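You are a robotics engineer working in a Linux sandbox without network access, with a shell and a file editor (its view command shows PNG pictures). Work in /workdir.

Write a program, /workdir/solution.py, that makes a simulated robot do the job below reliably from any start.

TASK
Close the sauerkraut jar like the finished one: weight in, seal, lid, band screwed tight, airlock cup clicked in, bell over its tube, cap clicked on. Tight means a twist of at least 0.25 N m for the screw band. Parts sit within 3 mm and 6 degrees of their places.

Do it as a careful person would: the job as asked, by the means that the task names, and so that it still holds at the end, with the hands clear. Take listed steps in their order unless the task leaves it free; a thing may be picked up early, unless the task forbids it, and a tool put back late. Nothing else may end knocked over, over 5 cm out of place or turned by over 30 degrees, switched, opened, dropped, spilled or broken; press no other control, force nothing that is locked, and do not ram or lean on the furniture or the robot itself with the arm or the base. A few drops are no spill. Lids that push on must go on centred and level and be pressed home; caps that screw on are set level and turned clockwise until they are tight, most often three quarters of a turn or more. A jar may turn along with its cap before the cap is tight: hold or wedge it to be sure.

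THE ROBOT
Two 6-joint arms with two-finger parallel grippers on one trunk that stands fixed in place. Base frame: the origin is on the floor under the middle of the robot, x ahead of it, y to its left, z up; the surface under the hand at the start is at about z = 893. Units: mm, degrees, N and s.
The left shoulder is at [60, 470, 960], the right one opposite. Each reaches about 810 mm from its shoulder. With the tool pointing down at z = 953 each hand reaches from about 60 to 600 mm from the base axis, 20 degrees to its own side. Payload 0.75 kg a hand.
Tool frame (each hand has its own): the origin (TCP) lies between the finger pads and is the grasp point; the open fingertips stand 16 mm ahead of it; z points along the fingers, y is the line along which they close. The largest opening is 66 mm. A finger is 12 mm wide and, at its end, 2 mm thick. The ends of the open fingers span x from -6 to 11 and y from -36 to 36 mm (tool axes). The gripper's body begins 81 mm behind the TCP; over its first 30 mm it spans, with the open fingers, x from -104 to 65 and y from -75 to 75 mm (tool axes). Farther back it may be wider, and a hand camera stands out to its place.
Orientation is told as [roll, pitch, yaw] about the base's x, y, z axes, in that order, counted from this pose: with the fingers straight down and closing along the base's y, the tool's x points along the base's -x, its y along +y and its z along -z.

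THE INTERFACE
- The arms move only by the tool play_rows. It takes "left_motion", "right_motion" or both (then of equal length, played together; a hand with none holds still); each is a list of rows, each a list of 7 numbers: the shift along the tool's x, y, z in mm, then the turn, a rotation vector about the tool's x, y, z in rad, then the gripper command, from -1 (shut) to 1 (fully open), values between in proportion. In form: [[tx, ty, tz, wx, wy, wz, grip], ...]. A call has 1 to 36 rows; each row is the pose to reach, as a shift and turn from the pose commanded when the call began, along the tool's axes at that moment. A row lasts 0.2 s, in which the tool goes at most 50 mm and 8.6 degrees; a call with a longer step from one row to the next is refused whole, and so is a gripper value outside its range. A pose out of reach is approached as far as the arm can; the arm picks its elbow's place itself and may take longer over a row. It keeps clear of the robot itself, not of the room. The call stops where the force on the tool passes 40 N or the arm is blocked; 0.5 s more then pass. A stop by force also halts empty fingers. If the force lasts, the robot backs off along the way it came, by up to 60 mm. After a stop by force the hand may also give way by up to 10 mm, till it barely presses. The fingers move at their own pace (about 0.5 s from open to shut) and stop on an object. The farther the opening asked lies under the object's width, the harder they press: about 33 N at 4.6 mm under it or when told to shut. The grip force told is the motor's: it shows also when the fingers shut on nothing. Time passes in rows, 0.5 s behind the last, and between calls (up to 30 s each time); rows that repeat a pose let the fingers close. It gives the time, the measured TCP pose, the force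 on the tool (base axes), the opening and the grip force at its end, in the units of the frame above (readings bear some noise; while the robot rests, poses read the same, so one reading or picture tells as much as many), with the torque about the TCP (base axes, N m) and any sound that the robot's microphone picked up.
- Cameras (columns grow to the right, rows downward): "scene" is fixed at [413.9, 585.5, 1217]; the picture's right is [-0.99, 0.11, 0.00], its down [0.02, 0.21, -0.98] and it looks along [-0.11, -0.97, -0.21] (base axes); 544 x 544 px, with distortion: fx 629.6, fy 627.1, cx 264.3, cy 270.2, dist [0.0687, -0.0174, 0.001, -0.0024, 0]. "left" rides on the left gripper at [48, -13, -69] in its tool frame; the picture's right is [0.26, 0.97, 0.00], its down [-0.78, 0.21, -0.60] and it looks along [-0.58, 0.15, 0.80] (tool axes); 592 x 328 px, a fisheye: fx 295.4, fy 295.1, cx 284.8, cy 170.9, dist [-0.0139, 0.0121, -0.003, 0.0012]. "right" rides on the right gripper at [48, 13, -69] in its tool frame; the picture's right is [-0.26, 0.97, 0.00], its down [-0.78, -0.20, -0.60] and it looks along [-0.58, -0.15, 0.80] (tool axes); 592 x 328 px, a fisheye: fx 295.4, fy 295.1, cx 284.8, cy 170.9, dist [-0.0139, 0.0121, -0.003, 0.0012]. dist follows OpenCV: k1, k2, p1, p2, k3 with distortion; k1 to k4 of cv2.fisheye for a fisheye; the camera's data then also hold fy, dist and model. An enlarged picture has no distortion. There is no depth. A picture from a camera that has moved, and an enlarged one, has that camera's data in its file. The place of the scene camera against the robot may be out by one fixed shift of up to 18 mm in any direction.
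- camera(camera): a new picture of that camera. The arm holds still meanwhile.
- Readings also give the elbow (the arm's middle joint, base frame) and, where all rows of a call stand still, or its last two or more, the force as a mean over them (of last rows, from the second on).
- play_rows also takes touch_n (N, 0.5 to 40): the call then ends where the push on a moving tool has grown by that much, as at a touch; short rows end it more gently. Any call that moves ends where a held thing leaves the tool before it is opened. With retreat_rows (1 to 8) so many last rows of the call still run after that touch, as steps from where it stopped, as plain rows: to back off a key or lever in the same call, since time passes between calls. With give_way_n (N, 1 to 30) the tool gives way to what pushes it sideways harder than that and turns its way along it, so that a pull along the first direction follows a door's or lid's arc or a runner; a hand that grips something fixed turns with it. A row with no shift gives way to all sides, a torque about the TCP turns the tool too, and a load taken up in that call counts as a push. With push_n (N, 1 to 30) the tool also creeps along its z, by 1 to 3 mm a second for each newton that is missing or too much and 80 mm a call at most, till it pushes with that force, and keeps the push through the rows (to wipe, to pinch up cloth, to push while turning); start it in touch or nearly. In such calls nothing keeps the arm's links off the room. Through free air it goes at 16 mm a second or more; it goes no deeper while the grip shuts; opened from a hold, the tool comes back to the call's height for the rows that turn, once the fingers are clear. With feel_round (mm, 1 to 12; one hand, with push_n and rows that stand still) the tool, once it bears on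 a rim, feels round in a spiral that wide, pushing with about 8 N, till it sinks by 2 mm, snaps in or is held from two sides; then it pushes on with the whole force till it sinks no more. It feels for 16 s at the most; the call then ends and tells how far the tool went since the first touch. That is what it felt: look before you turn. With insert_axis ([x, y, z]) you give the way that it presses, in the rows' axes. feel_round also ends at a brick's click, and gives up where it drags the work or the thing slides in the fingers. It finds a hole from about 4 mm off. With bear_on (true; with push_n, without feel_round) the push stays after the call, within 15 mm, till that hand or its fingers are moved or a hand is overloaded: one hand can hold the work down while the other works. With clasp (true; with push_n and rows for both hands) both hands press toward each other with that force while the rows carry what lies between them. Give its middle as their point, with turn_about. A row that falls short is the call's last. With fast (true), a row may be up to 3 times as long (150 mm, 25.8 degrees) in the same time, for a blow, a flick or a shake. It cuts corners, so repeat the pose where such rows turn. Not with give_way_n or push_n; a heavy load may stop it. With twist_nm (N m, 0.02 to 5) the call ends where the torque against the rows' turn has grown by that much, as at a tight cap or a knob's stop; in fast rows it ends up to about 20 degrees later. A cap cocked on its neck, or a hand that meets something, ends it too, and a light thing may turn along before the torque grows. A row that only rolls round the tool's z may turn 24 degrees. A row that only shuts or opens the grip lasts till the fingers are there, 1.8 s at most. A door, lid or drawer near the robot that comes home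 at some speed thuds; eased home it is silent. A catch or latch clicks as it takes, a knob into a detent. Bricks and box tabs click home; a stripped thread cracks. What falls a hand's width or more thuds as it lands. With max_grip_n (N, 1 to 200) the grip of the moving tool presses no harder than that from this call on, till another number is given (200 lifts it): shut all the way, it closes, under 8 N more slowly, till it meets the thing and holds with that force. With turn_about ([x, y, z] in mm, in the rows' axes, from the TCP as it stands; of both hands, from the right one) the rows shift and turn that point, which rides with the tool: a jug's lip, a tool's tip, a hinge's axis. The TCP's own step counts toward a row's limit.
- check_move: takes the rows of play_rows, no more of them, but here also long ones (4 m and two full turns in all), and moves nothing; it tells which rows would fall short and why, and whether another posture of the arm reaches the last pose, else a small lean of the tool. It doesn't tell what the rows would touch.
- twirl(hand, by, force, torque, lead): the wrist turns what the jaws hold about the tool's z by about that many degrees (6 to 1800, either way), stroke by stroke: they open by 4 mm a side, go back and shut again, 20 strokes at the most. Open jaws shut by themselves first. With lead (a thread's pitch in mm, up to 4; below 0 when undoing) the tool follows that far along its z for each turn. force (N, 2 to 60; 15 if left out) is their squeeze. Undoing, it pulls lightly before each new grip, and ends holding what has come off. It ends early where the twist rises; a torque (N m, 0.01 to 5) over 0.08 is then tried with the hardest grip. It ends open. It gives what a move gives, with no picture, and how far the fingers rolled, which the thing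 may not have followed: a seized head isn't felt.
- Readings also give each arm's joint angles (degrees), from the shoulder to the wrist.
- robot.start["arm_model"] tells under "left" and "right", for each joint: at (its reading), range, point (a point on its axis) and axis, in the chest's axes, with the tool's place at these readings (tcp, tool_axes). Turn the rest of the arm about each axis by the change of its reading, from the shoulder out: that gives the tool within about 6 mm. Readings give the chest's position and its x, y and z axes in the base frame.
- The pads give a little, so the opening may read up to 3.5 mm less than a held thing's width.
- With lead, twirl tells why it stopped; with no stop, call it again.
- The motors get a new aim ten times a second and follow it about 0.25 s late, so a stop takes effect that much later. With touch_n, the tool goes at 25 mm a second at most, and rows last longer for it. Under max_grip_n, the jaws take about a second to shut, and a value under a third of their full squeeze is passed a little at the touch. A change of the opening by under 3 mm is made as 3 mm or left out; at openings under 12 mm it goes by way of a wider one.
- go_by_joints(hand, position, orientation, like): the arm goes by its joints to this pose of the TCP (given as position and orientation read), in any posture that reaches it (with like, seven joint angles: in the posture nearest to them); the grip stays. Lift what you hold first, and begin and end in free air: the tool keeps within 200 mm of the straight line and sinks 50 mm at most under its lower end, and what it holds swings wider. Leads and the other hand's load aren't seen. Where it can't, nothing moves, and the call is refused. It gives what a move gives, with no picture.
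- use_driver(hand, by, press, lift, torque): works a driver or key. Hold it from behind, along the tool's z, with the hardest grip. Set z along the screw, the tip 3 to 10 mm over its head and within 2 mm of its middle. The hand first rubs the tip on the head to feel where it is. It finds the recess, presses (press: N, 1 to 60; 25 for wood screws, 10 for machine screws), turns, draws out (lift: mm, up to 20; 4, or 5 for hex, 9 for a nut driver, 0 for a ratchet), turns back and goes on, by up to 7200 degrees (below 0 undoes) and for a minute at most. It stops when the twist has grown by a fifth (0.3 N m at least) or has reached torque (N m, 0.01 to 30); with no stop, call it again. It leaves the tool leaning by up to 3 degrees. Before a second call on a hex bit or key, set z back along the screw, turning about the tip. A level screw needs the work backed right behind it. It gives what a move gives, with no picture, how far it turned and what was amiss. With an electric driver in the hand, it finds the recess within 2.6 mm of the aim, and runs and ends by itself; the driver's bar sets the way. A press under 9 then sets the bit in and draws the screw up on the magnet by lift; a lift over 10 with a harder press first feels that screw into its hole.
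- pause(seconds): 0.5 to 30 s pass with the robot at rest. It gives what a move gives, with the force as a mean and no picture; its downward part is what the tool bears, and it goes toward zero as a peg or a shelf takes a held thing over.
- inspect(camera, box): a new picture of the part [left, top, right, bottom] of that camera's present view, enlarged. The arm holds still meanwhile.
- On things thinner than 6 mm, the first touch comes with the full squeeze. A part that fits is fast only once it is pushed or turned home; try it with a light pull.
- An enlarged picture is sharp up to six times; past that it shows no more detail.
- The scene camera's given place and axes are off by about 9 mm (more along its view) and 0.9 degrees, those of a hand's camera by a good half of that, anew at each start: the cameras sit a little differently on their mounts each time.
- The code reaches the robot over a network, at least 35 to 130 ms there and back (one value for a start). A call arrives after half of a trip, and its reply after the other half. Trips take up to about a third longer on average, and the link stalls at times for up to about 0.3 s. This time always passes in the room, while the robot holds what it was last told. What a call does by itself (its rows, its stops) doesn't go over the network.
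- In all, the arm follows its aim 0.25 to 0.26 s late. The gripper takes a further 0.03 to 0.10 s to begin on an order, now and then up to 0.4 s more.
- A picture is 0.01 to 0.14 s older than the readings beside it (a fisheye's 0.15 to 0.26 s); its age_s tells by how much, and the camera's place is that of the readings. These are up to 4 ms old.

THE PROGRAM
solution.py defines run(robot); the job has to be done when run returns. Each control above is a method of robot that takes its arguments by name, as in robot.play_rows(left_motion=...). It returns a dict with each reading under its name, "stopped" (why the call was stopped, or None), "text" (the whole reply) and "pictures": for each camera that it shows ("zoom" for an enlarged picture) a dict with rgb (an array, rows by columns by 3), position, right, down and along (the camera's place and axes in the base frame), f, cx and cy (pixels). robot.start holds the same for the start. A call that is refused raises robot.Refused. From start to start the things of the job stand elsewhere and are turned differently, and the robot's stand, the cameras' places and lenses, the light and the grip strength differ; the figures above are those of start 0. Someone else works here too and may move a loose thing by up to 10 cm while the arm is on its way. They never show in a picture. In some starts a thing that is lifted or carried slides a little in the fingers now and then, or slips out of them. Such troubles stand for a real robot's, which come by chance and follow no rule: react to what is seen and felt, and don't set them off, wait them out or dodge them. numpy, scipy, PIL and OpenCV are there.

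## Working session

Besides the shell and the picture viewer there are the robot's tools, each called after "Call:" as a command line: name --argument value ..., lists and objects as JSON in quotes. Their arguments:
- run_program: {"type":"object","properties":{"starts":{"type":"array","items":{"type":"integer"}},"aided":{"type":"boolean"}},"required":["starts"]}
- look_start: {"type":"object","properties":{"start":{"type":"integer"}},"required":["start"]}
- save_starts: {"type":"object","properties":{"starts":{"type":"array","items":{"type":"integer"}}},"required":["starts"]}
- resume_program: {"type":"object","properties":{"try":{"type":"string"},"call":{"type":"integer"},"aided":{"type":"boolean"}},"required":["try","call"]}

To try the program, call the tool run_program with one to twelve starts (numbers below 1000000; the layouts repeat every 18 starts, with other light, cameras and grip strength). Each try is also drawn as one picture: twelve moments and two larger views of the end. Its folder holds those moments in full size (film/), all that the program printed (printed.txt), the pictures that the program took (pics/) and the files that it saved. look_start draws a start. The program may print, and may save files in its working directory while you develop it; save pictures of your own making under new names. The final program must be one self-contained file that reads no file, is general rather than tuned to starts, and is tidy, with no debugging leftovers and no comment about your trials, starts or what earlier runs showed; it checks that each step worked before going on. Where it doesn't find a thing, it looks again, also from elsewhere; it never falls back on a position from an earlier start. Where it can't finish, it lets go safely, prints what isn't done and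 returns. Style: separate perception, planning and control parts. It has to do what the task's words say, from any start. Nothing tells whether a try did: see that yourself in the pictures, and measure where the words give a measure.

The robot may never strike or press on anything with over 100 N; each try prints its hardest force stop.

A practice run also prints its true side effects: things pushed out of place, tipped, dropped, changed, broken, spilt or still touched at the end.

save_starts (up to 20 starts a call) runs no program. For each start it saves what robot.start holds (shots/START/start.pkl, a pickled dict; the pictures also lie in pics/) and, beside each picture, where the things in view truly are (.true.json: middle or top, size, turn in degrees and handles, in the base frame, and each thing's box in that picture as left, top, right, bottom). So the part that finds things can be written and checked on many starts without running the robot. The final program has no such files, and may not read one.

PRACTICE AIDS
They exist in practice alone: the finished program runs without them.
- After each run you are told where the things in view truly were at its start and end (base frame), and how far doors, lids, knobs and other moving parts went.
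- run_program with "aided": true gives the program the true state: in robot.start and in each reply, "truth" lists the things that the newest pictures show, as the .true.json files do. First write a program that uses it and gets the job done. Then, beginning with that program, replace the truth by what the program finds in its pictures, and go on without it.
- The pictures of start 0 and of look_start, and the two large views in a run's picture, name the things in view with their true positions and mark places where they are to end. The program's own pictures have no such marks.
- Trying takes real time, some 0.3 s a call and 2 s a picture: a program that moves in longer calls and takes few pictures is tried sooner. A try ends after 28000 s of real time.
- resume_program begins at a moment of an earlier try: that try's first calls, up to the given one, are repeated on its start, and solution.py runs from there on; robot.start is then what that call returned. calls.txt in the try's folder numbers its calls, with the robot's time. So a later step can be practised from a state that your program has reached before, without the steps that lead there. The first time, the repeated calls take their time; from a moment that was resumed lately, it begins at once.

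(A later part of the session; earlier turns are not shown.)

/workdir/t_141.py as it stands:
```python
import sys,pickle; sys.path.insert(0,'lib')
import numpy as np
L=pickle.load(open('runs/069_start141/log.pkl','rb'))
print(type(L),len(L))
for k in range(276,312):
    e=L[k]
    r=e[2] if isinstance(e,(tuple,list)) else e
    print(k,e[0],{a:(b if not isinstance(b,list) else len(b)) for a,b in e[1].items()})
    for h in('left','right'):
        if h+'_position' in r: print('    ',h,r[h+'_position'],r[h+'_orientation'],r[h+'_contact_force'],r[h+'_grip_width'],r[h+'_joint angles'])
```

View /workdir/runs/069_start141/film.png

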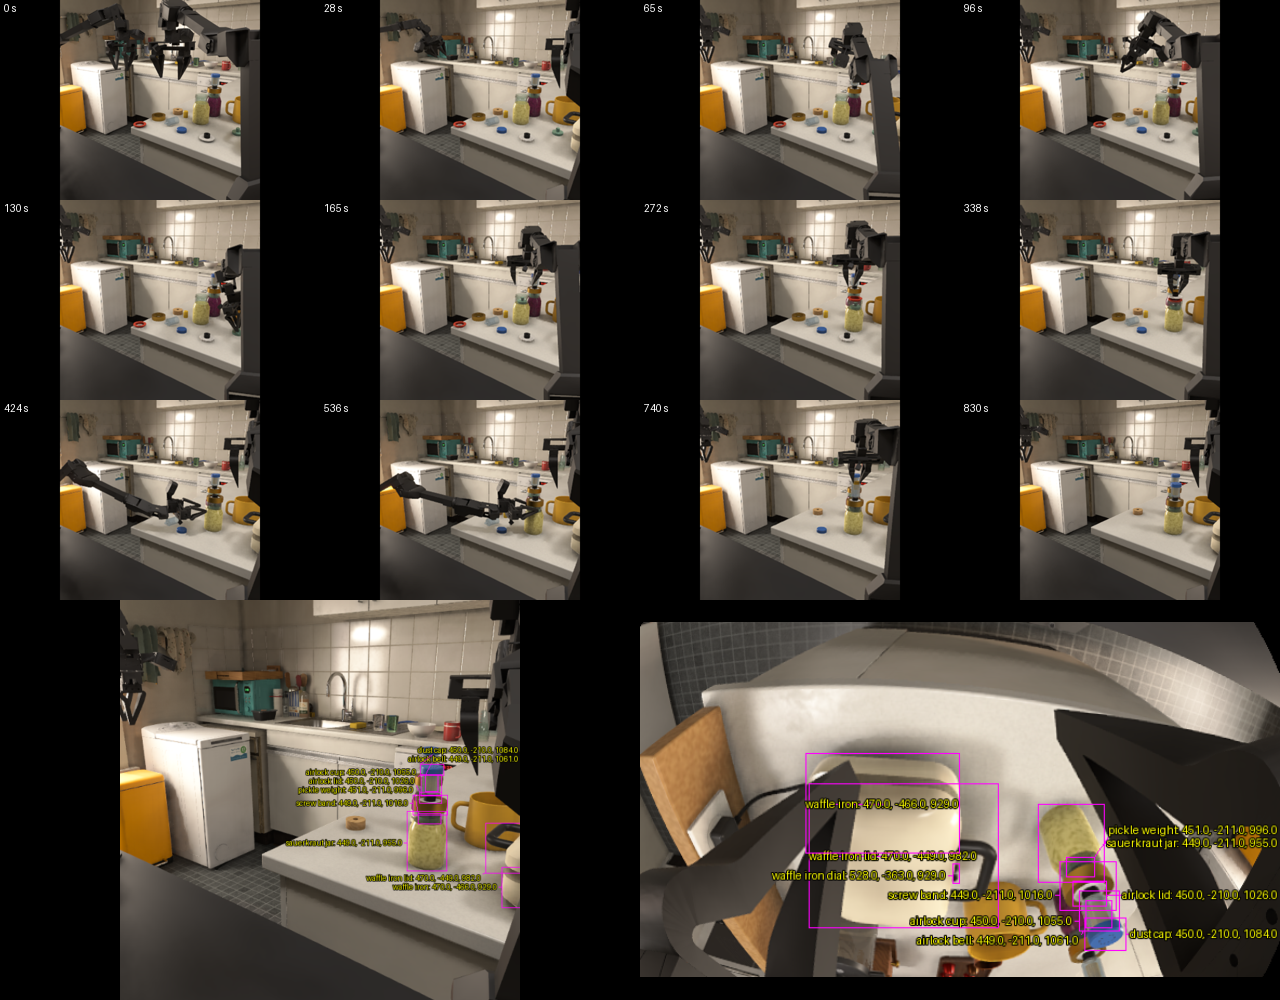

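```bash
cd /workdir; for d in runs/06[0-9]_* runs/05[0-9]_*; do [ -f $d/out.txt ] && grep -q "] turned" $d/out.txt && { echo "== $d"; grep "] turned" $d/out.txt | sed 's/stopped in row \([0-9]*\).*measured one/STOP\1/' | tail -4 | cut -c1-120; }; done 2>/dev/null | head -220
```

```text
== runs/060_start94
[388] load bell [-0.84 -0.11 -1.49] turned 0.3 sup 0.97 0.93 111 w 20.5
== runs/061_start94
[425] load bell [0.35 0.23 0.11] turned 1.33 sup 0.75 0.85 111 w 19.8
[430] load bell [ 0.04 -0.06  0.04] turned 0.29 sup 0.85 0.92 110 w 19.8
[434] load bell [-0.02  0.03 -0.02] turned 0.19 sup 0.88 0.93 111 w 19.8
[437] load bell [0.53 0.46 0.36] turned 3.72 sup 0.92 0.86 151 w 19.8
== runs/062_start74
[566] load bell [-0.02  0.01 -0.  ] turned 0.14 sup 0.72 0.71 105 w 19.1
[575] load bell [-0.03  0.02  0.  ] turned 0.16 sup 0.75 0.74 105 w 19.1
[580] load bell [ 0.07 -0.02 -0.01] turned 0.31 sup 0.56 0.59 105 w 19.1
[583] load bell [0.1  0.04 0.02] turned 0.27 sup 0.62 0.69 105 w 19.1
== runs/063_start74
[487] load bell [ 0.12 -0.13  0.04] turned 1.78 sup 0.69 0.82 104 w 19.5
[491] load bell [ 0.15 -0.14  0.12] turned 1.05 sup 0.57 0.74 103 w 19.5
[500] load bell [ 0.01 -0.07  0.01] turned 0.22 sup 0.59 0.75 103 w 19.5
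[505] load bell [-0.15  0.14 -0.12] turned 1.16 sup 0.88 0.91 104 w 19.5
== runs/065_start128
[457] load cap [ 0.36 -0.46  0.32] turned 0.43 sup 0.92 0.94 147 w 39.4
[461] load cap [-0.02  0.02 -0.  ] turned 0.11 sup 0.99 0.97 150 w 39.4
[471] load cap [ 0.01 -0.01  0.  ] turned 0.09 sup 0.9 0.91 149 w 39.4
[473] load cap [-0.04  0.01 -0.01] turned 0.13 sup 0.98 0.97 150 w 39.4
== runs/065_start129
[396] load cap [0.41 0.27 0.07] turned 0.63 sup 0.82 0.85 149 w 39.1
[400] load cap [-0.08  0.01 -0.02] turned 0.27 sup 0.87 0.88 149 w 39.1
[409] load cap [ 0.07 -0.    0.02] turned 0.2 sup 0.89 0.88 149 w 39.1
[411] load cap [ 0.01  0.03 -0.08] turned 1.17 sup 0.93 0.92 150 w 39.1
== runs/068_start132
[425] load cap [-0.16 -0.02 -0.19] turned 0.26 sup 0.91 0.92 144 w 39.0
[429] load cap [ 0.01 -0.02  0.  ] turned 0.03 sup 0.97 0.97 144 w 39.0
[439] load cap [0.01 0.01 0.  ] turned 0.06 sup 0.94 0.94 143 w 39.0
[441] load cap [ 0. -0.  0.] turned 0.05 sup 0.95 0.96 143 w 39.0
== runs/068_start133
[394] load cap [ 0.18  0.22 -0.11] turned 0.38 sup 0.92 0.88 158 w 39.6
[398] load cap [-0.03 -0.01 -0.02] turned 0.02 sup 0.93 0.94 159 w 39.6
[408] load cap [ 0.   -0.03  0.01] turned 0.14 sup 0.95 0.95 159 w 39.6
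[410] load cap [ 0.    0.07 -0.01] turned 0.24 sup 0.94 0.96 160 w 39.6
== runs/068_start134
[504] load cap [-0.44 -1.55  0.04] turned 0.21 sup 0.96 0.95 149 w 39.0
[508] load cap [1.32 0.04 1.58] turned 0.94 sup 0.94 0.93 147 w 38.8
[518] load cap [0.06 0.02 0.02] turned 0.12 sup 0.95 0.92 145 w 38.8
[521] load cap [-0.07 -0.01 -0.04] turned 0.09 sup 0.91 0.91 146 w 38.8
== runs/068_start135
[241] load lid [-0.07 -0.29 -0.08] turned 0.03 sup 0.87 0.88 125 w 20.5
[245] load lid [ 0.    0.03 -0.01] turned 0.07 sup 0.9 0.93 129 w 20.5
[254] load lid [ 0.   -0.02  0.  ] turned 0.12 sup 0.87 0.92 126 w 20.5
[256] load lid [ 0.   -0.02 -0.01] turned 0.2 sup 0.92 0.92 127 w 20.5
== runs/068_start136
[438] load cap [-0.46 -0.27  0.01] turned 0.23 sup 0.98 0.95 149 w 39.3
[442] load cap [-0.03  0.   -0.01] turned 0.06 sup 0.93 0.9 150 w 39.3
[452] load cap [-0.05 -0.   -0.02] turned 0.2 sup 0.91 0.89 149 w 39.3
[454] load cap [ 0.06 -0.    0.02] turned 0.2 sup 0.93 0.9 150 w 39.3
== runs/068_start137
[256] load band [-0.06 -0.67 -0.04] turned 0.13 sup 0.91 0.92 262 w 60.9
[260] load band [-0. -0. -0.] turned 0.06 sup 0.87 0.92 262 w 60.9
[269] load band [-0.01 -0.01 -0.  ] turned 0.12 sup 0.79 0.86 262 w 60.9
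[274] load band [0.05 0.02 0.02] turned 0.24 sup 0.72 0.79 262 w 60.9
== runs/068_start138
[450] load cap [ 0.96 -0.48  0.16] turned 0.53 sup 0.72 0.78 149 w 39.5
[454] load cap [-0.51  0.12 -0.25] turned 0.17 sup 0.85 0.87 143 w 39.2
[464] load cap [-0.06 -0.03 -0.01] turned 0.33 sup 0.87 0.91 141 w 39.2
[466] load cap [ 0.06  0.04 -0.05] turned 1.67 sup 0.85 0.87 141 w 39.2
== runs/068_start139
[431] load cap [-0.01  0.   -0.01] turned 0.02 sup 0.94 0.95 151 w 38.9
[441] load cap [0.67 0.   2.34] turned 3.03 sup 0.89 0.93 152 w 38.9
[448] load cap [-0.01 -0.01 -0.01] turned 0.12 sup 0.9 0.93 151 w 38.9
[450] load cap [ 0.01 -0.    0.01] turned 0.08 sup 0.94 0.94 151 w 38.9
== runs/069_start135
[522] load cap [ 1.25 -0.23 -0.11] turned 0.15 sup 0.86 0.9 160 w 39.7
[526] load cap [-0.05  0.06 -0.04] turned 0.22 sup 0.94 0.92 160 w 39.7
[536] load cap [-0.   -0.07  0.01] turned 0.15 sup 0.94 0.95 162 w 39.7
[538] load cap [ 0.08  0.06 -0.03] turned 1.64 sup 0.94 0.92 161 w 39.7
== runs/069_start137
[473] load cap [-0.22 -0.62  0.39] turned 0.33 sup 0.84 0.86 151 w 39.3
[477] load cap [-0.06 -0.02 -0.01] turned 0.15 sup 0.93 0.9 155 w 39.3
[487] load cap [0.06 0.05 0.01] turned 0.13 sup 0.93 0.9 154 w 39.3
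[490] load cap [-0.04 -0.04  0.01] turned 0.41 sup 0.93 0.91 154 w 39.1
== runs/069_start140
[448] load cap [-0.65 -0.04 -0.81] turned 0.44 sup 0.83 0.87 154 w 39.6
[452] load cap [-0.12 -0.03 -0.04] turned 0.3 sup 0.92 0.94 152 w 39.6
[462] load cap [0.1  0.05 0.03] turned 0.29 sup 0.85 0.88 153 w 39.6
[464] load cap [-0.09 -0.05 -0.03] turned 0.08 sup 0.91 0.93 153 w 39.6
== runs/069_start141
[454] load cap [-0.17  0.04  0.09] turned 0.09 sup 0.9 0.92 141 w 39.8
[458] load cap [0.11 0.02 0.06] turned 0.17 sup 0.91 0.92 141 w 39.5
[466] load cap [-0.01 -0.   -0.01] turned 0.1 sup 0.83 0.89 139 w 39.5
[468] load cap [0.02 0.01 0.  ] turned 0.19 sup 0.91 0.9 141 w 39.5
== runs/051_start53
[490] load cap [-0.29 -0.29  0.28] turned 0.64 sup 0.92 0.68 147 w 39.8
[494] load cap [-0.12 -0.03 -0.06] turned 0.37 sup 0.93 0.7 147 w 39.8
[503] load cap [ 0.02 -0.12  0.02] turned 0.67 sup 0.84 0.74 147 w 39.8
[506] load cap [0.05 0.18 0.  ] turned 0.92 sup 0.95 0.71 147 w 39.8
== runs/052_start53
[484] load cap [-0.07 -0.92  0.16] turned 0.3 sup 0.9 0.68 151 w 39.8
[488] load cap [-0.13 -0.08 -0.09] turned 0.45 sup 0.86 0.74 152 w 39.8
[497] load cap [-0.02 -0.19 -0.05] turned 1.0 sup 0.73 0.74 152 w 39.8
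[501] load cap [0.09 0.27 0.12] turned 1.65 sup 0.94 0.71 150 w 39.8
== runs/053_start36
[461] load cap [-0.13  1.88 -0.3 ] turned 0.87 sup 0.82 0.79 145 w 39.0
[465] load cap [ 0.76 -0.05  2.61] turned 4.33 sup 0.88 0.9 146 w 38.7
[475] load cap [ 0.24 -0.02  0.  ] turned 1.67 sup 0.98 0.74 153 w 38.7
[478] load cap [-0.03 -0.01 -0.03] turned 0.37 sup 0.97 0.74 154 w 38.7
== runs/054_start36
[423] load cap [-1.21 -1.45  0.39] turned 0.2 sup 0.8 0.84 150 w 39.5
[427] load cap [-0.02  0.03 -0.  ] turned 0.03 sup 0.93 0.91 158 w 39.5
[437] load cap [-0.  0.  0.] turned 0.25 sup 0.88 0.88 158 w 39.5
[440] load cap [ 0.01 -0.02 -0.  ] turned 0.2 sup 0.92 0.92 158 w 39.5
== runs/057_start53
[421] load cap [-0.38 -0.22  0.04] turned 0.29 sup 0.9 0.92 151 w 39.8
[425] load cap [-0.06 -0.01 -0.01] turned 0.21 sup 0.92 0.92 150 w 39.8
[435] load cap [ 0.07  0.01 -0.02] turned 0.8 sup 0.89 0.9 151 w 39.8
[437] load cap [-0.01  0.03 -0.  ] turned 0.2 sup 0.94 0.94 150 w 39.8
== runs/058_start65
[465] load cap [-1.47 -0.58 -1.13] turned 0.32 sup 0.85 0.88 151 w 39.2
[469] load cap [-0.04  0.02 -0.02] turned 0.16 sup 0.94 0.94 153 w 39.2
[479] load cap [0.03 0.02 0.01] turned 0.16 sup 0.97 0.97 154 w 39.2
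[482] load cap [-0.04 -0.03 -0.02] turned 0.08 sup 0.95 0.96 155 w 39.2
== runs/058_start71
[228] load lid [-1.02 -0.56 -0.25] turned 0.2 sup 0.89 0.93 122 w 21.1
[232] load lid [0.03 0.   0.  ] turned 0.11 sup 0.96 0.93 122 w 21.1
[236] load lid [ 0. -0.  0.] turned 0.05 sup 0.96 0.94 121 w 21.1
[238] load lid [-0.   -0.    0.01] turned 0.08 sup 0.98 0.94 123 w 21.1
== runs/058_start74
[480] load cap [-0.17  0.56 -0.16] turned 0.21 sup 0.91 0.93 153 w 39.8
[484] load cap [-0.04  0.01 -0.02] turned 0.18 sup 0.91 0.92 156 w 39.8
[493] load cap [-0.   -0.01  0.  ] turned 0.03 sup 0.92 0.93 155 w 39.8
[495] load cap [ 0.04  0.02 -0.04] turned 1.13 sup 0.86 0.89 157 w 39.8
== runs/058_start83
[296] turned 571.04 3.44 STOP4 60.2 [0.33, 0.53, -0.23] [ 421.55  112.85 1023.21]
[318] load cup [ 1.03 -0.22  0.21] turned 1.31 sup 0.95 0.73 92 w 8.7
[320] load cup [ 0.06  0.01 -0.18] turned 0.43 sup 0.93 0.65 87 w 8.7
[343] load cup [-0.08 -0.52  0.52] turned 0.38 sup 0.97 0.7 127 w 32.5
== runs/058_start89
[470] load cap [ 0.24 -0.55  0.15] turned 0.31 sup 0.84 0.88 158 w 39.6
[474] load cap [ 0.1  -0.08  0.03] turned 0.19 sup 0.86 0.87 154 w 39.6
[484] load cap [-0.11  0.01 -0.05] turned 0.23 sup 0.84 0.88 154 w 39.6
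[488] load cap [0.1  0.   0.04] turned 0.38 sup 0.87 0.87 154 w 39.6
== runs/058_start94
[453] load cap [ 0.22  0.18 -0.35] turned 0.28 sup 0.83 0.85 151 w 39.8
[457] load cap [-0.03 -0.02 -0.02] turned 0.24 sup 0.89 0.92 152 w 39.8
[466] load cap [-0.07 -0.03 -0.03] turned 0.24 sup 0.83 0.87 153 w 39.8
[468] load cap [0.08 0.01 0.03] turned 0.29 sup 0.91 0.93 153 w 39.8
== runs/059_start83
[349] load cup [0.49 0.07 0.21] turned 0.34 sup 0.92 0.71 161 w 33.3
[353] load cup [-0.03 -0.03 -0.01] turned 0.07 sup 0.94 0.72 161 w 33.0
[360] load cup [-0.05 -0.01 -0.04] turned 0.28 sup 0.81 0.66 160 w 33.0
[362] load cup [0.06 0.02 0.04] turned 0.24 sup 0.77 0.64 160 w 33.0
```

```bash
cd /workdir; for d in runs/04[0-9]_* runs/05[0-9]_* runs/06[0-9]_*; do [ -f $d/out.txt ] && grep -qE "^\[[0-9]+\] turned" $d/out.txt && { echo -n "${d#runs/}: "; grep -E "^\[[0-9]+\] turned" $d/out.txt | sed 's/stopped in row \([0-9]*\).*measured one/S\1/' | awk '{gsub(/[\[\],]/," "); printf "%d/%s/w%s/t%s  ", $3,$5,$6,$9} END{print ""}'; }; done 2>/dev/null | cut -c1-260
```

```text
040_start20: 159/None/w60.3/t0.07  319/None/w60.3/t0.03  478/None/w61.0/t0.03  564/S16/w60.3/t-0.14  565/S4/w60.3/t-0.08  
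040_start22: 159/None/w60.7/t0.06  319/None/w60.7/t0.04  478/None/w61.3/t0.09  570/S17/w60.4/t-0.45  571/S5/w60.4/t-0.24  
040_start25: 159/None/w60.5/t0.04  319/None/w60.5/t0.03  478/None/w60.8/t0.02  632/S27/w60.8/t-0.27  632/S4/w60.8/t0.0  
040_start29: 159/None/w60.6/t0.06  319/None/w60.6/t0.03  478/None/w60.2/t0.01  546/S14/w60.2/t-0.33  552/S6/w60.2/t-0.07  
040_start35: 159/None/w60.3/t0.07  319/None/w60.3/t0.03  478/None/w60.3/t0.05  548/S14/w60.3/t-0.59  548/S5/w60.3/t0.03  
044_start30: 159/None/w61.4/t0.05  319/None/w61.4/t0.06  478/None/w60.5/t0.06  544/S13/w60.5/t-0.55  545/S5/w60.5/t-0.07  
044_start31: 159/None/w60.4/t0.08  319/None/w60.4/t0.07  478/None/w60.8/t0.08  613/S24/w60.4/t-0.08  614/S4/w60.4/t-0.07  
044_start32: 159/None/w60.3/t0.07  319/None/w60.3/t0.09  478/None/w60.9/t0.03  548/S14/w60.9/t-0.46  548/S5/w60.9/t0.0  
044_start33: 159/None/w61.2/t0.03  319/None/w61.0/t0.07  478/None/w61.0/t0.02  514/S8/w60.1/t-0.18  536/None/w59.4/t0.13  567/S7/w51.5/t-0.84  639/S14/w60.2/t-0.57  640/S5/w60.2/t-0.04  
044_start34: 159/None/w60.3/t0.05  319/None/w60.3/t0.08  478/None/w60.3/t0.05  572/S18/w60.3/t-0.42  572/S5/w60.3/t-0.01  
044_start78: 159/None/w60.5/t0.04  319/None/w60.5/t0.06  478/None/w60.2/t0.11  546/S14/w60.2/t-0.17  550/S5/w60.2/t-0.07  
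045_start36: 159/None/w60.3/t0.06  319/None/w60.3/t0.06  478/None/w60.3/t0.05  555/S15/w60.3/t-0.49  555/S5/w60.3/t-0.02  
045_start40: 159/None/w60.5/t0.04  318/None/w60.5/t0.03  478/None/w60.9/t0.09  636/None/w60.5/t0.41  640/S3/w60.4/t-0.18  645/S5/w60.4/t-0.15  
045_start43: 159/None/w61.1/t0.06  319/None/w61.1/t0.06  478/None/w60.5/t0.07  548/S14/w60.5/t-0.52  549/S5/w60.5/t-0.18  
045_start47: 158/None/w60.5/t0.07  319/None/w60.5/t0.08  478/None/w61.0/t0.08  584/S19/w60.2/t-0.26  585/S4/w60.2/t0.01  
045_start51: 159/None/w60.7/t0.03  319/None/w60.7/t0.1  478/None/w61.2/t0.06  574/S18/w60.5/t-0.14  575/S4/w60.5/t-0.06  
045_start53: 159/None/w60.3/t0.01  319/None/w60.3/t0.03  478/None/w60.3/t0.07  573/S17/w60.1/t-0.25  574/S5/w60.3/t-0.13  
045_start56: 159/None/w60.7/t0.05  319/None/w60.7/t0.02  478/None/w60.4/t0.06  632/S27/w60.4/t-0.28  632/S4/w60.4/t-0.02  
046_start36: 159/None/w61.1/t0.02  319/None/w61.1/t0.1  479/None/w60.3/t0.02  606/S24/w60.3/t-0.44  607/S5/w60.3/t-0.12  
046_start38: 159/None/w60.2/t0.08  319/None/w60.2/t0.0  478/None/w60.5/t0.03  565/S17/w60.5/t-0.59  565/S6/w60.2/t0.0  
046_start41: 159/None/w60.5/t0.05  319/None/w60.5/t0.04  478/None/w60.9/t0.06  552/S14/w60.3/t-0.21  553/S4/w60.3/t-0.1  
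046_start42: 159/None/w61.2/t0.05  319/None/w61.2/t0.07  478/None/w61.2/t0.08  547/S14/w60.6/t-0.16  551/S5/w60.3/t-0.02  
046_start52: 159/None/w60.8/t0.05  319/None/w60.8/t0.05  478/None/w60.5/t0.05  571/S18/w60.5/t-0.44  571/S5/w60.5/t-0.02  
046_start53: 159/None/w60.7/t0.06  319/None/w60.7/t0.06  478/None/w60.8/t0.09  550/S15/w60.5/t-0.09  554/S6/w60.5/t-0.02  
058_start65: 159/None/w60.5/t0.05  319/None/w60.5/t0.07  478/None/w60.5/t0.17  563/S17/w60.2/t-0.07  567/S6/w60.2/t0.02  
058_start74: 159/None/w60.1/t0.04  319/None/w60.1/t0.02  478/None/w60.5/t0.04  549/S14/w60.1/t-0.42  549/S5/w60.1/t-0.14  
058_start83: 159/None/w60.5/t0.06  319/None/w60.5/t0.03  479/None/w60.8/t0.03  567/S17/w60.2/t-0.14  571/S4/w60.2/t-0.23  
058_start89: 159/None/w60.8/t0.02  319/None/w60.8/t-0.01  479/None/w61.2/t0.06  638/None/w61.2/t0.05  798/None/w61.2/t0.06  866/S14/w60.5/t-0.11  871/S5/w60.5/t-0.05  
058_start94: 159/None/w60.3/t0.05  319/None/w60.3/t0.05  478/None/w60.6/t0.07  636/None/w60.3/t0.41  638/S3/w60.3/t-0.08  644/S6/w60.3/t-0.06  
065_start128: 159/None/w60.8/t0.04  319/None/w60.5/t0.08  479/None/w61.1/t0.1  561/S16/w61.4/t-0.42  562/S5/w61.4/t-0.19  
065_start129: 159/None/w61.2/t0.02  319/None/w61.2/t0.04  479/None/w61.2/t0.08  566/S16/w60.3/t-0.4  567/S5/w60.3/t-0.11  
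068_start132: 159/None/w60.2/t0.07  319/None/w60.2/t0.08  478/None/w60.2/t0.07  566/S17/w60.4/t-0.41  566/S5/w60.2/t-0.04  
068_start133: 159/None/w60.3/t0.07  319/None/w60.3/t0.07  478/None/w60.7/t0.1  549/S14/w60.3/t-0.46  550/S5/w60.3/t-0.06  
068_start134: 159/None/w60.2/t0.04  319/None/w60.2/t0.06  478/None/w61.2/t0.02  585/S19/w60.2/t-0.28  587/S5/w60.2/t-0.28  
068_start136: 159/None/w61.4/t0.03  319/None/w61.4/t0.05  478/None/w61.4/t0.04  637/None/w61.4/t0.19  658/S6/w60.4/t-0.39  658/S5/w60.4/t-0.02  
068_start138: 159/None/w60.5/t0.06  319/None/w60.5/t0.07  478/None/w60.8/t0.11  571/S17/w60.2/t-0.36  571/S5/w60.2/t-0.05  
068_start139: 159/None/w60.3/t0.04  319/None/w60.3/t0.07  479/None/w60.3/t0.09  568/S17/w60.3/t-0.43  569/S5/w60.3/t-0.02  
069_start135: 159/None/w60.5/t0.06  319/None/w60.5/t0.03  478/None/w60.8/t0.09  552/S14/w60.5/t-0.56  552/S5/w60.2/t-0.13  
069_start137: 159/None/w60.5/t0.1  319/None/w60.5/t0.11  478/None/w60.9/t0.07  584/S19/w60.4/t-0.22  586/S4/w60.4/t-0.2  
069_start140: 159/None/w60.8/t0.09  319/None/w60.8/t0.1  478/None/w61.2/t0.08  554/S14/w60.2/t-0.37  555/S5/w60.2/t-0.12  
069_start141: 159/None/w61.0/t0.07  319/None/w60.8/t0.12  477/None/w60.8/t0.31  627/S27/w30.5/t0.65  635/S3/w60.2/t-0.19  635/S4/w60.2/t-0.02  
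```

```bash
cd /workdir; awk '$1>=270 && $1<=278' runs/069_start141/nudges.txt; sed -i 's/range(276,312)/range(268,279)/' t_141.py; python3 t_141.py | grep -v "  right" | cut -c1-200; grep -h "] neck" runs/0[4-6]*/out.txt | awk '{gsub(/[\[\]]/," "); print $3,$4,$5,$6,$7}' | sort -k5 -n | awk '{printf "%s,%s,%s  ", $3,$4,$5}'; ls runs/069_start141/ov | head -80 | tr '\n' ' '
```

```text
270 -0.626 0.0 -0.766 0.0 0.521 -0.446 0.0 0.0 0.0 0.0 0.0 0.0 -0.887 0.12 -0.718 0.228 0.843 -0.641
271 0.0 0.0 0.333 -3.174 0.0 2.39 -0.0 0.0 -0.0 0.0 0.0 -0.0 0.013 -0.077 0.729 -3.434 -0.19 2.509
273 0.0 0.0 0.0 -0.808 0.258 0.565 0.0 0.0 0.0 0.0 0.0 0.0 0.004 0.116 -0.29 0.368 0.267 -0.562
274 0.0 0.0 0.0 -0.531 0.0 0.525 0.0 0.0 0.0 -0.35 0.0 0.35 -0.037 -0.015 -0.35 0.615 -0.047 -0.629
275 0.0 0.0 0.498 -1.946 0.0 1.701 0.0 0.0 0.0 -0.7 0.0 0.7 0.023 -0.096 0.56 -2.302 -0.063 2.223
276 0.0 0.0 0.0 0.819 0.0 -0.564 0.0 0.0 0.0 -0.0 0.0 0.0 0.019 0.149 -1.033 2.522 0.078 -2.281
277 0.0 0.0 0.771 -1.352 0.0 1.054 0.0 0.0 0.0 0.0 0.0 -0.0 0.074 0.061 -0.206 0.08 0.066 -0.306
<class 'list'> 496
268 play_rows {'left_motion': 8}
     left [428.5, -165.8, 984.0] [-101.7, -86.5, 57.9] [-1.8, 4.1, 1.8] 66.1 [65.7, 51.2, 0.0, 62.5, -135.5, 32.4, 143.5]
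269 inspect {'camera': 'left', 'box': 4}
270 play_rows {'left_motion': 4}
     left [440.4, -159.7, 990.2] [-119.6, -86.3, 77.3] [-2.2, 3.7, 1.0] 66.1 [64.9, 51.2, 0.0, 61.8, -135.4, 33.2, 142.8]
271 play_rows {'left_motion': 4}
     left [435.8, -162.4, 988.9] [-131.4, -86.6, 87.5] [-2.6, 5.6, 0.2] 66.1 [64.9, 51.2, 0.0, 62.5, -138.8, 33.0, 145.4]
272 play_rows {'left_motion': 9}
     left [472.7, -192.4, 995.6] [-107.6, -86.7, 65.5] [3.7, -6.0, -0.7] 66.1 [63.4, 63.4, 0.0, 35.9, -114.7, 23.6, 119.3]
273 play_rows {'left_motion': 4}
     left [473.5, -191.9, 996.4] [-110.9, -86.8, 69.1] [-1.7, 2.9, 0.3] 66.1 [63.4, 63.5, 0.0, 35.8, -114.5, 23.9, 119.0]
274 play_rows {'left_motion': 4}
     left [474.2, -191.7, 998.7] [-112.0, -86.7, 70.3] [-5.9, 9.1, 1.7] 66.1 [63.4, 63.5, 0.0, 35.3, -113.6, 23.9, 118.1]
275 play_rows {'left_motion': 4}
     left [472.6, -192.6, 998.1] [-118.3, -86.6, 76.1] [-5.2, 6.1, 2.6] 66.1 [63.4, 63.5, 0.0, 35.7, -115.8, 23.8, 120.2]
276 play_rows {'left_motion': 4}
     left [474.0, -192.2, 1001.7] [-114.8, -86.3, 73.1] [0.1, 0.6, 1.4] 66.1 [63.4, 63.5, 0.0, 34.9, -113.6, 23.8, 118.2]
277 play_rows {'left_motion': 4}
     left [473.4, -192.7, 1002.6] [-117.9, -86.4, 76.2] [-6.3, 10.2, 4.0] 66.1 [63.5, 63.6, 0.0, 34.7, -113.6, 23.9, 118.0]
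278 play_rows {'left_motion': 2, 'max_grip_n': 200}
     left [473.0, -193.5, 1003.5] [-121.4, -86.6, 79.7] [-7.1, 11.9, 4.2] 54.0 [63.6, 63.7, 0.0, 34.3, -113.2, 23.9, 117.2]
-0.32,-0.94,-3.07  0.34,-0.2,-0.73  -0.5,-0.35,-0.72  0.52,-0.18,-0.68  0.09,-0.25,-0.66  0.61,-0.36,-0.48  0.81,-0.09,-0.47  0.84,0.26,-0.45  0.12,0.25,-0.44  0.17,-0.59,-0.44  -0.36,-0.42,-0.4  0.7,-0.61,-0.34  -0.19,-0.21,-0.3  0.12,-0.39,-0.26  -0.24,0.18,-0.24  -0.12,0.26,-0.23  -0.26,-0.13,-0.21  -0.46,0.76,-0.19  -0.23,-0.19,-0.16  0.34,0.26,-0.15  0.09,0.36,-0.12  -0.61,0.37,-0.09  -0.33,0.2,-0.08  -0.02,-0.21,-0.05  -0.11,0.19,-0.02  ,,  ,,  ,,  ,,  ,,  ,,  ,,  ,,  ,,  ,,  -0.1,-0.32,0.  ,,  ,,  0.16,-0.81,0.  ,,  ,,  ,,  ,,  ,,  ,,  ,,  ,,  ,,  ,,  ,,  ,,  ,,  ,,  ,,  -0.4,-0.05,0.03  0.4,0.01,0.03  -0.71,-0.21,0.04  0.02,-0.02,0.06  -0.32,-0.61,0.07  -0.33,-0.28,0.09  0.1,0.26,0.12  0.,0.17,0.13  0.42,-0.36,0.14  0.34,0.24,0.14  0.29,0.03,0.16  0.72,0.21,0.17  -0.75,-0.84,0.21  -0.24,0.32,0.23  -0.04,0.58,0.24  0.09,-0.23,0.24  0.81,0.49,0.27  0.22,-0.19,0.27  0.7,-0.45,0.34  0.41,0.09,0.36  -0.16,-0.28,0.42  -0.14,-0.37,0.44  -0.43,-0.36,0.51  -0.18,0.66,0.52  -0.02,-0.45,0.56  0.13,0.59,0.59  0.01,0.1,0.64  0.38,0.71,0.76  -0.6,0.09,0.77  0.16,0.29,0.81  0.29,0.8,0.89  0.06,-0.09,0.94  0.59,0.61,0.96  0.28,-0.06,1.31  0.49,0.88,1.77  1.44,-1.15,2.74  0.47,-1.93,6.81  010_weight.jpg 011_seal.jpg 012_band.jpg 013_bell.jpg 014_stand.jpg 015_jar.jpg 018_cap.jpg 019_bell.jpg 020_finished_jar.jpg 023_band.jpg 030_seal.jpg 031_cap.jpg 032_band.jpg 033_bell.jpg 036_cap.jpg 037_band.jpg 038_bell.jpg 039_jar.jpg 049_seal.jpg 050_cap.jpg 051_band.jpg 052_bell.jpg 053_jar.jpg 056_band.jpg 057_bell.jpg 058_jar.jpg 061_weight.jpg 062_cap.jpg 063_bell.jpg 064_lid.jpg 065_jar.jpg 068_weight.jpg 069_lid.jpg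 072_weight.jpg 073_lid.jpg 074_jar.jpg 077_weight.jpg 078_seal.jpg 079_cap.jpg 080_band.jpg 081_bell.jpg 082_lid.jpg 083_jar.jpg 086_band.jpg 087_bell.jpg 089_cup.jpg 092_weight.jpg 094_weight.jpg 107_held.jpg 109_jar.jpg 111_held.jpg 113_jar.jpg 120_held.jpg 124_held.jpg 128_weight.jpg 130_jar.jpg 141_jar.jpg 144_seal.jpg 146_seal.jpg 158_held.jpg 160_jar.jpg 162_held.jpg 164_jar.jpg 168_held.jpg 170_held.jpg 175_seal.jpg 177_jar.jpg 179_jar.jpg 197_seal.jpg 200_lid.jpg 202_lid.jpg 211_held.jpg 213_jar.jpg 215_held.jpg 217_jar.jpg 222_held.jpg 224_held.jpg 229_lid.jpg 232_band.jpg 234_band.jpg 
```

```bash
cd /workdir; grep -n "" runs/069_start135/out.txt | sed -n '/grasp lid/,/CHECKPOINT 4/p' | cut -c1-200; grep -h "seat lid\|seat seal" runs/0[4-6]*/out.txt | awk '{gsub(/[\[\]]/," "); printf "%s:%s ", $3,$6}'
```

```text
113:[208] grasp lid 7.01 left 18.0
114:[211] aim lid [-0.63  0.16 -0.09] tilt 0.18 sup 0.98 0.94 176 [0.13 0.05 0.17]
115:[213] aim lid [ 0.06 -0.45 -0.03] tilt 0.29 sup 0.97 0.93 208 [0.09 0.04 0.11]
116:[220] grip 0.62 20.5 16.5
117:[222] load lid [ 0.1  -0.94  0.26] turned 0.1 sup 0.81 0.86 128 w 20.5
118:[224] aim jar [-0.26  0.6   0.45] tilt 0.39 sup 0.66 0.61 207 [0.15 0.05 0.27]
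119:[226] load lid [-0.01  0.01 -0.  ] turned 0.08 sup 0.9 0.93 130 w 20.5
120:[228] aim jar [ 0.31 -0.16 -1.13] tilt 0.73 sup 0.63 0.7 161 [0.08 0.07 0.26]
121:[234] lined up lid [ 0.17 -1.35  3.28]
122:[235] load lid [ 0.02 -0.01  0.  ] turned 0.12 sup 0.9 0.93 130 w 20.5
123:[239] load lid [-0.32  0.01  0.06] turned 2.71 sup 0.84 0.9 131 w 20.2
124:[239] lowered lid 123.5 [ 1.07 -0.9   0.93] 2.95
125:[244] seat lid [ 0.33 -0.27  4.47] 3.27 0.91 0.91 162
126:[244] pressing left 12.0
127:[246] aim jar [ 1.36 -0.78 -2.36] tilt 0.1 sup 0.62 0.67 244 [0.07 0.06 0.23]
128:[248] aim jar [0.25 0.04 0.59] tilt 0.87 sup 0.75 0.64 325 [0.05 0.05 0.15]
129:[258] press 4 [0.07 0.72] [-0.01 -0.09] [1.3, 0.4, -0.8]
130:[259] press 8 [-1.18  1.35] [ 0.09 -0.2 ] [-1.6, 3.2, 2.0]
131:[260] press 12 [-0.93  1.16] [ 0.15 -0.25] [0.0, -0.1, 9.9]
132:[261] press 16 [ 0.08 -0.31] [ 0.14 -0.23] [-5.9, 5.5, 10.6]
133:[262] press 20 [ 0.27 -0.39] [ 0.13 -0.22] [0.8, -0.7, 19.5]
134:[263] press 24 [-0.34  0.41] [ 0.14 -0.23] [-4.1, 4.0, 19.3]
135:[268] seat lid [ 0.06 -0.18  2.55] 0.19 0.98 0.96 164
136:[268] pressing left 12.0
137:[270] aim jar [ 0.36 -0.55 -0.99] tilt 0.28 sup 0.92 0.79 257 [0.06 0.05 0.15]
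138:[272] aim jar [ 0.05  0.14 -1.28] tilt 0.34 sup 0.92 0.79 319 [0.05 0.04 0.11]
139:[282] press 4 [ 0.02 -0.22] [-0.    0.03] [0.6, -1.3, 2.8]
140:[283] press 8 [-0.82  0.73] [ 0.07 -0.03] [2.0, -2.1, 9.2]
141:[284] press 12 [-0.9   0.91] [ 0.12 -0.09] [0.1, -0.5, 10.2]
142:[285] press 16 [-0.68  0.79] [ 0.16 -0.13] [-4.2, 5.6, 14.1]
143:[286] press 20 [-0.44  0.65] [ 0.18 -0.16] [-2.6, 2.9, 20.4]
144:[287] press 24 [-0.44  0.65] [ 0.19 -0.18] [-6.5, 6.2, 21.8]
145:[288] press 28 [0.08 0.63] [ 0.19 -0.2 ] [-6.3, 7.0, 27.2]
146:[289] press 32 [0.3  0.41] [ 0.18 -0.21] [-3.4, 4.5, 34.4]
147:[294] seat lid [ 0.09 -0.14  3.95] 0.2 0.98 0.95 168
148:[294] CHECKPOINT 4 294
seal:4.66 seal:-0.28 lid:0.27 seal:4.38 seal:-1.01 lid:0.8 seal:6.08 seal:-0.63 lid:-0.23 seal:5.33 seal:-0.14 lid:-0.09 seal:5.31 seal:-1.42 lid:-0.59 seal:6.24 seal:-1.69 lid:-0.27 seal:4.32 seal:-2.55 lid:1.42 seal:5.77 seal:-0.53 lid:1.05 seal:5.15 seal:-1.15 lid:-0.13 seal:5.84 seal:-0.49 lid:-1.51 seal:5.86 seal:0. lid:-0.65 seal:3.66 seal:-0.89 lid:0.43 seal:6.77 seal:1.22 lid:1.23 seal:5.56 seal:-1.59 lid:0.24 seal:4.81 seal:-1.19 lid:0.49 seal:6.27 seal:-0.76 lid:-1.05 seal:5.65 seal:-0.73 lid:0.12 seal:4.55 seal:-0.79 lid:0.6 seal:5.85 seal:0.01 lid:-0.76 seal:4.58 seal:-1.94 lid:1.62 lid:1.74 seal:4.62 seal:0.89 lid:1.68 lid:1.83 seal:5.43 seal:-1. lid:0.06 seal:4.43 seal:-1.37 lid:0.25 seal:4.79 seal:-0.72 lid:-0.17 seal:5.01 seal:-0.93 lid:-0.81 seal:3.74 seal:-0.53 lid:-0.85 seal:5.34 seal:0.39 lid:0.82 seal:5.04 seal:-0.12 lid:-0.44 seal:7.1 seal:-1.39 lid:-0.11 seal:5.72 seal:-1.53 lid:0.39 seal:3.64 seal:-0.53 lid:1.15 seal:5.85 seal:1.38 lid:1.93 lid:1.5 seal:6.53 seal:-0.87 lid:1.46 seal:7.19 seal:0.15 lid:0.72 seal:5.25 seal:-1.1 lid:1.07 seal:6.09 seal:0.45 lid:-0.94 seal:5.01 seal:-0.41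 lid:0.09 seal:4.83 seal:2.51 seal:2.54 seal:1.92 lid:0.34 seal:5.44 seal:3.24 seal:3.16 seal:1.83 lid:1.97 lid:2.75 lid:3.15 lid:2.65 lid:3.27 lid:4. lid:3.91 lid:3.47 lid:3.09 lid:3.16 lid:2.85 lid:3.56 lid:4.34 lid:4.19 lid:4.04 lid:3.88 lid:3.35 lid:3.42 lid:3.3 lid:3.13 seal:5.28 seal:0.11 lid:-0.18 seal:4.77 seal:1. lid:2.08 lid:1.93 seal:7.22 seal:0.58 lid:1.19 seal:5.13 seal:-0.54 lid:0.53 seal:6.11 seal:1.82 lid:4.47 lid:2.55 lid:3.95 seal:4.89 seal:0.23 lid:1.73 lid:1.66 seal:4.17 seal:-0.19 lid:1.33 seal:5.43 seal:0.27 lid:0.8 
```

```bash
cd /workdir; cat src/b_models.py; sed -n '/^class Scene/,$p' src/c_perception.py
```

```text
# ================================================================ what the things look like

SHAPES = {
    "weight": [Shape([(0, 0), (17.7, 0), (20.5, 3), (20.5, 10), (6, 10), (7.5, 24), (6, 26), (0, 26)], "mint")],
    "seal": [Shape([(18.35, 0), (19.5, 0), (21.5, 3), (21.5, 7), (27, 7), (27, 9.5), (18.35, 9.5)], "red")],
    "lid": [Shape([(5.25, 0), (15, 0), (17.5, 3), (17.5, 5), (27, 5), (27, 8), (10.9, 8), (10.9, 22), (6.7, 22),
                   (5.25, 20.5)], ["white"] * 6 + ["black"] * 4)],
    "band": [Shape([(29.2, 0), (31.1, 0), (31.1, 19), (21, 19), (21, 17), (29.2, 17)], "gold")],
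    "cup": [Shape([(0, 0), (3.3, 0), (5, 4), (5, 15.1), (14.8, 15.1), (17, 19), (17, 65), (14.8, 65), (14.8, 19), (5, 19),
                   (5, 52.5), (0, 52.5)], "ice", clear=True)],
    "bell": [Shape([(8.7, 0), (10.45, 0), (10.45, 28), (9, 31), (0, 31), (0, 29), (7.5, 29), (7.5, 1.2)], "yellow")],
    "cap": [Shape([(0, 0), (20.2, 0), (20.2, 9.95), (19, 12.5), (0, 12.5)], "blue")],
    "stand": [Shape([(6, 0), (24, 0), (24, 21), (6, 21)], "wood")],
    "jar": [Shape([(0, 0), (31, 0), (34.7, 4), (34.7, 70.5), (27.2, 91), (0, 91)], "kraut"),
            Shape([(22.25, 91), (27, 91), (27, 125), (22.25, 125)], "glass", clear=True)],
}

# The height of each part's foot over the table in the closed jar.
SEATS = {"weight": 91.0, "seal": 118.0, "lid": 122.5, "band": 113.5, "cup": 129.3, "bell": 153.0, "cap": 185.0}
# The same for parts that are set on but not yet screwed or pressed home.
RESTS = {**SEATS, "seal": 123.0, "band": 119.0, "cup": 130.3, "cap": 186.0}
# The weight is let go this far over its seat, where the fingers still have room to open in the jar's neck.
DROPS = {"weight": 6.0}
# Parts that are tall enough to land on their side or upside down when they fall.
TALL = ("cup", "bell")
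# Parts that fit so closely that they may have to be pushed down.
SNUG = ("seal", "lid")
# How far aside (mm) and askew (degrees) a part that is set on may appear and still be in its place.
SEAT_PLAY = {"weight": (6, 10), "seal": (4.5, 12), "lid": (4.5, 12), "band": (4.5, 7), "cup": (4.5, 7), "bell": (8, 14),
             "cap": (4.5, 7)}
# Through the cup's wall the bell has no colour.
SUNK_BELL = [Shape(SHAPES["bell"][0].corners, "glass")]
SHAPES["finished jar"] = [Shape(SHAPES["jar"][0].corners, "purple"), SHAPES["jar"][1]] + [
    SHAPES[name][0].raised(SEATS[name]) for name in ("lid", "band", "cup", "cap")]

# hue range (degrees), saturation range, value range
COLOURS = {
    "red": ((-14, 16), (0.45, 1), (0.08, 1)),
    "mint": ((115, 175), (0.14, 0.6), (0.12, 1)),
    "blue": ((205, 232), (0.45, 1), (0.12, 1)),
    "yellow": ((36, 58), (0.55, 1), (0.25, 1)),
    "gold": ((28, 54), (0.5, 1), (0.08, 1)),
    "wood": ((18, 40), (0.33, 0.7), (0.2, 1)),
    "kraut": ((48, 75), (0.25, 0.8), (0.15, 1)),
    "purple": ((305, 345), (0.4, 1), (0.05, 1)),
    "ice": ((170, 230), (0.07, 0.4), (0.25, 1)),
    "black": (None, (0, 0.5), (0, 0.27)),
    "white": (None, (0, 0.2), (0.4, 1)),
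    "glass": (None, (0, 1), (0, 1)),
    "table": (None, (0, 0.2), (0.42, 1)),
    "bright": (None, (0, 1), (0.42, 1)),
    "coloured": (None, (0.36, 1), (0.2, 1)),
}

# The patch of colour that gives each thing away: colour, height of its middle, radius.
PATCHES = {"weight": ("mint", 12, 21), "seal": ("red", 7, 28), "cap": ("blue", 9, 21), "band": ("gold", 13, 33),
           "bell": ("yellow", 17, 13), "lid": ("black", 16, 12), "stand": ("wood", 14, 26), "jar": ("kraut", 55, 38),
           "cup": ("ice", 17, 22), "finished jar": ("purple", 45, 36)}

# One finger in the tool's frame, y counted outward from its pad.
FINGER_OUTLINE = np.array([(13.7, 14.2, -12), (7.9, 1.05, 17.4), (8.0, 0, 16), (-1.65, -0.1, 15.8), (-12.7, 3, -15)])
FINGER_BLOCK = np.array([(8.2, 0, 16), (-1.8, 0, 16), (8.2, 2, 16), (-1.8, 2, 16), (25, 6, -52), (-31, 6, -52),
                         (30, 27, -45), (-35, 27, -45), (30, 27, -80), (-35, 27, -80), (30, 7, -80), (-35, 7, -80)])
FINGERTIPS = np.array([3.2, 0.0, 16.0])
PAD = np.array([3.0, 0.0, 12.0])
FULL_OPENING = 66.0


def both_fingers(points, opening):
    """Finger points on either side of the tool."""
    return [(points + (0, opening / 2, 0)) * (1, side, 1) for side in (1, -1)]


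def box_points(x, y, z, spacing=16):
    """Points on the faces of a box."""
    sides = [np.linspace(low, high, int(np.ceil((high - low) / spacing)) + 1) for low, high in (x, y, z)]
    grid = np.stack(np.meshgrid(*sides), -1).reshape(-1, 3)
    return grid[np.any((grid == grid.min(0)) | (grid == grid.max(0)), axis=1)]


# The gripper behind its fingers: rail, camera, bracket and motor.
HAND_POINTS = np.concatenate([
    box_points((-27, 29), (-75, 75), (-111, -81)), box_points((36, 66), (-27, 27), (-95, -66)),
    box_points((-104, -30), (-24, 24), (-125, -95)), box_points((-118, -60), (-24, 24), (-145, -108), 24),
    box_points((-35, 35), (-35, 35), (-230, -111), 24)])
FINGER_POINTS = np.concatenate([
    box_points((-1.8 - 0.38 * d, 8.2 + 0.24 * d), (0.1 * d, 1.5 + 0.44 * min(d, 58)), (16 - d, 16 - d), 12)
    for d in (0, 6, 13, 21, 30, 40, 52, 65, 80)])

# The waffle iron, from the middle of its handle with x to the front: body, dial and handle.
HANDLE_HEIGHT = 88.0
HANDLE_LINE = np.array([(0, y) for y in range(-38, 39, 2)] + [(x, y) for x in range(-34, -7, 2) for y in (-46, 46)]
                       + [(-2.5, -43.5), (-2.5, 43.5)])
WAFFLE_IRON = [box_points(*sides, 500) for sides in (
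    ((-230, -40), (-108, 108), (0, 108)), ((-40, -24), (-72, -44), (22, 50)), ((-7, 7), (-52, 52), (81, 95)),
    ((-40, 0), (-52, -40), (81, 95)), ((-40, 0), (40, 52), (81, 95)))]
class Scene:
    """Where the things are, kept up to date from the hands' pictures."""

    def __init__(self, cameras, table):
        self.calibration = Calibration(cameras, table)
        self.shapes, self.bodies, self.marks, self.fitted = dict(SHAPES), {}, {}, {}
        self.edges, self.fallen = np.zeros((0, 3)), set()

    @property
    def table(self):
        return self.calibration.table

    def forget(self, name):
        self.marks.pop(name, None)
        return self.bodies.pop(name, None)

    def jar_shapes(self, without=None):
        """The jar with the parts that are on it. Those that lie loose inside are no guide to its place."""
        return SHAPES["jar"] + [SHAPES[part][0].raised(foot) for part, foot in self.fitted.items()
                                if part not in ("weight", "bell", without)]

    def add_to_jar(self, name, height):
        """From now on a part counts as a piece of the jar, with its foot at this height."""
        self.forget(name)
        self.fitted[name] = height
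        self.reshape_jar()

    def take_from_jar(self, name):
        if self.fitted.pop(name, None):
            self.reshape_jar()

    def reshape_jar(self):
        self.shapes["jar"] = self.jar_shapes()
        if "jar" in self.bodies:
            self.bodies["jar"] = Body(self.shapes["jar"], self.forget("jar").base)

    def perched(self, body):
        """Whether a loose part lies high over the table, that is, on the jar."""
        return body.lower_end()[2] > self.table + 60

    def leeway(self, camera):
        """How far (mm) off a thing may appear to a camera, going by how well its arm is known so far."""
        return max(10.0, 40.0 - 4 * sum(sighting[0] is camera for sighting in self.calibration.sightings))

    def hiders(self, view, name, near):
        """What may hide a thing at a place from a view."""
        eye, things = view.pose.p, [view.fingers] + ([view.load.carried(view.tool).opaque()] if view.load else [])
        for other, body in self.bodies.items():
            aside = np.linalg.norm(np.cross(body.middle() - eye, unit(near.middle() - eye)))
            if other != name and aside < body.radius + near.radius + (body.height + near.height) / 2 + 10:
                things.append(Body(self.jar_shapes(name), body.base) if other == "jar" else body)
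        return things

    def in_sight(self, view, name, body):
        """Whether a wide view shows a body near its middle, with nothing known in front of it."""
        pixel, ray = view.project(body.pivot()), body.pivot() - view.pose.p
        return bool(view.inside(pixel, 18) and abs(pixel[0] - view.size[0] / 2) < 0.62 * view.size[1]
                    and nearest(self.hiders(view, name, body), view.pose.p, unit(ray)[None])[0] > np.linalg.norm(ray) < 520)

    def overhang(self, point):
        """How far (mm) beyond the table's edge a point lies."""
        return np.max(self.edges @ np.r_[point[:2], 1], initial=0.0)

    def candidates(self, views, name, cells):
        """The likely places of a thing that are not taken by another; those beyond the table's edge come last."""
        return sorted((place for place in likely_places(views, name, cells, self.table)
                       if all(np.linalg.norm((place - body.middle())[:2]) > body.radius + 8 for body in self.bodies.values())),
                      key=self.overhang)

    def measure(self, view, name, guess, spread):
        """Fit a thing that is within spread (mm) of a guess."""
        others, scales = self.hiders(view, name, guess), (1,) if name == "cup" else (0.88, 0.94, 1, 1.06, 1.13)
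        starts = [guess] + ([acquire(view, guess, others, spread, scales)[1]] if spread > 3 else [])
        doubt = Doubt((spread, spread, 1.5), (1, 1, 8)) if guess.lies() else Doubt(spread, 1.5 if name == "jar" else 4)
        fit = max((best_fit(view, guess, doubt, others, start, thorough=name == "cup") for start in starts),
                  key=lambda entry: entry.score)
        show(view, fit, others, name)
        return fit

    def find_on_jar(self, view, name, jar):
        """Fit a part that should lie in its place on the jar, but may have come to rest higher or askew."""
        seat = jar.point(self.fitted.get(name, RESTS[name]))
        fit = self.measure(view, name, Body(SUNK_BELL if name == "bell" else SHAPES[name], seat), 3)
        if not fit.good(0.6):
            raised = Body(SHAPES[name], seat + 5 * UP)
            guesses = [raised] + [raised.turned(spin(level(heading), tilt)) for tilt in (14, 28) for heading in range(0, 360, 45)]
            others = self.hiders(view, name, raised)
            fit = max(fit, find_among(view, guesses, Doubt(12, 12), others, 25), key=lambda entry: entry.score)
            show(view, fit, others, "askew " + name)
        sight = unit(fit.base - view.pose.p)
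        fit.base += sight * np.clip((seat - fit.base)[:2] @ sight[:2] / (sight[:2] @ sight[:2] + 0.1), -3, 3)
        return fit

    def identify(self, view, name, place):
        """Fit a thing that rests on the table near a place. The cup lies; a tall part that has fallen may be any way up."""
        standing, tumbled = Body(self.shapes[name], (*place[:2], self.table)).upper_part(), name in self.fallen and name in TALL
        guesses = [] if name == "cup" else [standing]
        if name == "cup" or tumbled:
            guesses += self.lying_guesses(view, name, place)
        if tumbled:
            guesses.append(standing.turned(spin(level(0), 180)))
        return max((self.measure(view, name, guess, self.leeway(view.camera) + 8) for guess in guesses), key=lambda fit: fit.score)

    def lying_guesses(self, view, name, place):
        """A part on its side near a place, along the line that its colours suggest: one way round and the other."""
        part = Body(SHAPES[name], place)
        ways = [part.placed(place + 0.17 * part.height * level(heading), level(heading)) for heading in range(0, 360, 10)]
        found = [acquire(view, guess, self.hiders(view, name, guess), 25, (1,)) for guess in ways]
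        best = int(np.argmax([match for match, _ in found]))
        return [body.carried(Pose((self.table + part.radius - body.base[2]) * UP)) for _, body in (found[best], found[best - 18])]

    def on_table(self, view, fit):
        """Whether a fit is good and has its thing resting on the table."""
        lowest = fit.middle()[2] - fit.radius if fit.lies() else fit.lower_end()[2]
        return (fit.good(0.55 if fit.shapes[0].clear else 0.6) and abs(lowest - self.table) < self.leeway(view.camera)
                and self.overhang(fit.middle()) < 12)

    def record(self, name, view, fit):
        """Take in a sighting. A thing on the table serves as a landmark; once it has been moved, as a new one."""
        if self.perched(fit):
            self.bodies[name] = Body(self.shapes[name], fit.base, fit.axis)
            return
        body = Body(self.shapes[name], fit.base, fit.axis).placed(fit.pivot(), fit.resting_axis())
        if name not in self.marks or np.linalg.norm(self.bodies[name].pivot() - fit.pivot()) > 1.2 * self.leeway(view.camera) - 6:
            height = body.radius if body.lies() else (body.pivot() - body.lower_end())[2]
            self.marks[name] = self.calibration.new_mark(fit.pivot(), height, 1.0 if name == "jar" else 0.3)
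        self.bodies[name] = body
        self.calibration.add(self.marks[name], view, fit, not body.lies())
        self.calibration.solve(2)
        for other, mark in self.marks.items():
            self.bodies[other] = self.bodies[other].placed(self.calibration.marks[mark], self.bodies[other].axis)

    def local(self, body, view, fit):
        """A body as it lies for the arm in the posture of this view, which counts most nearby."""
        before = view.pose
        pivot = (view.camera.locate(view).pose @ before.inverse()).apply(fit.pivot())
        gain = np.linalg.inv(1.05 * np.eye(3) + 2 * fit.cov[:3, :3])
        return body.placed(body.pivot() + gain @ (pivot - body.pivot()), body.axis)
```

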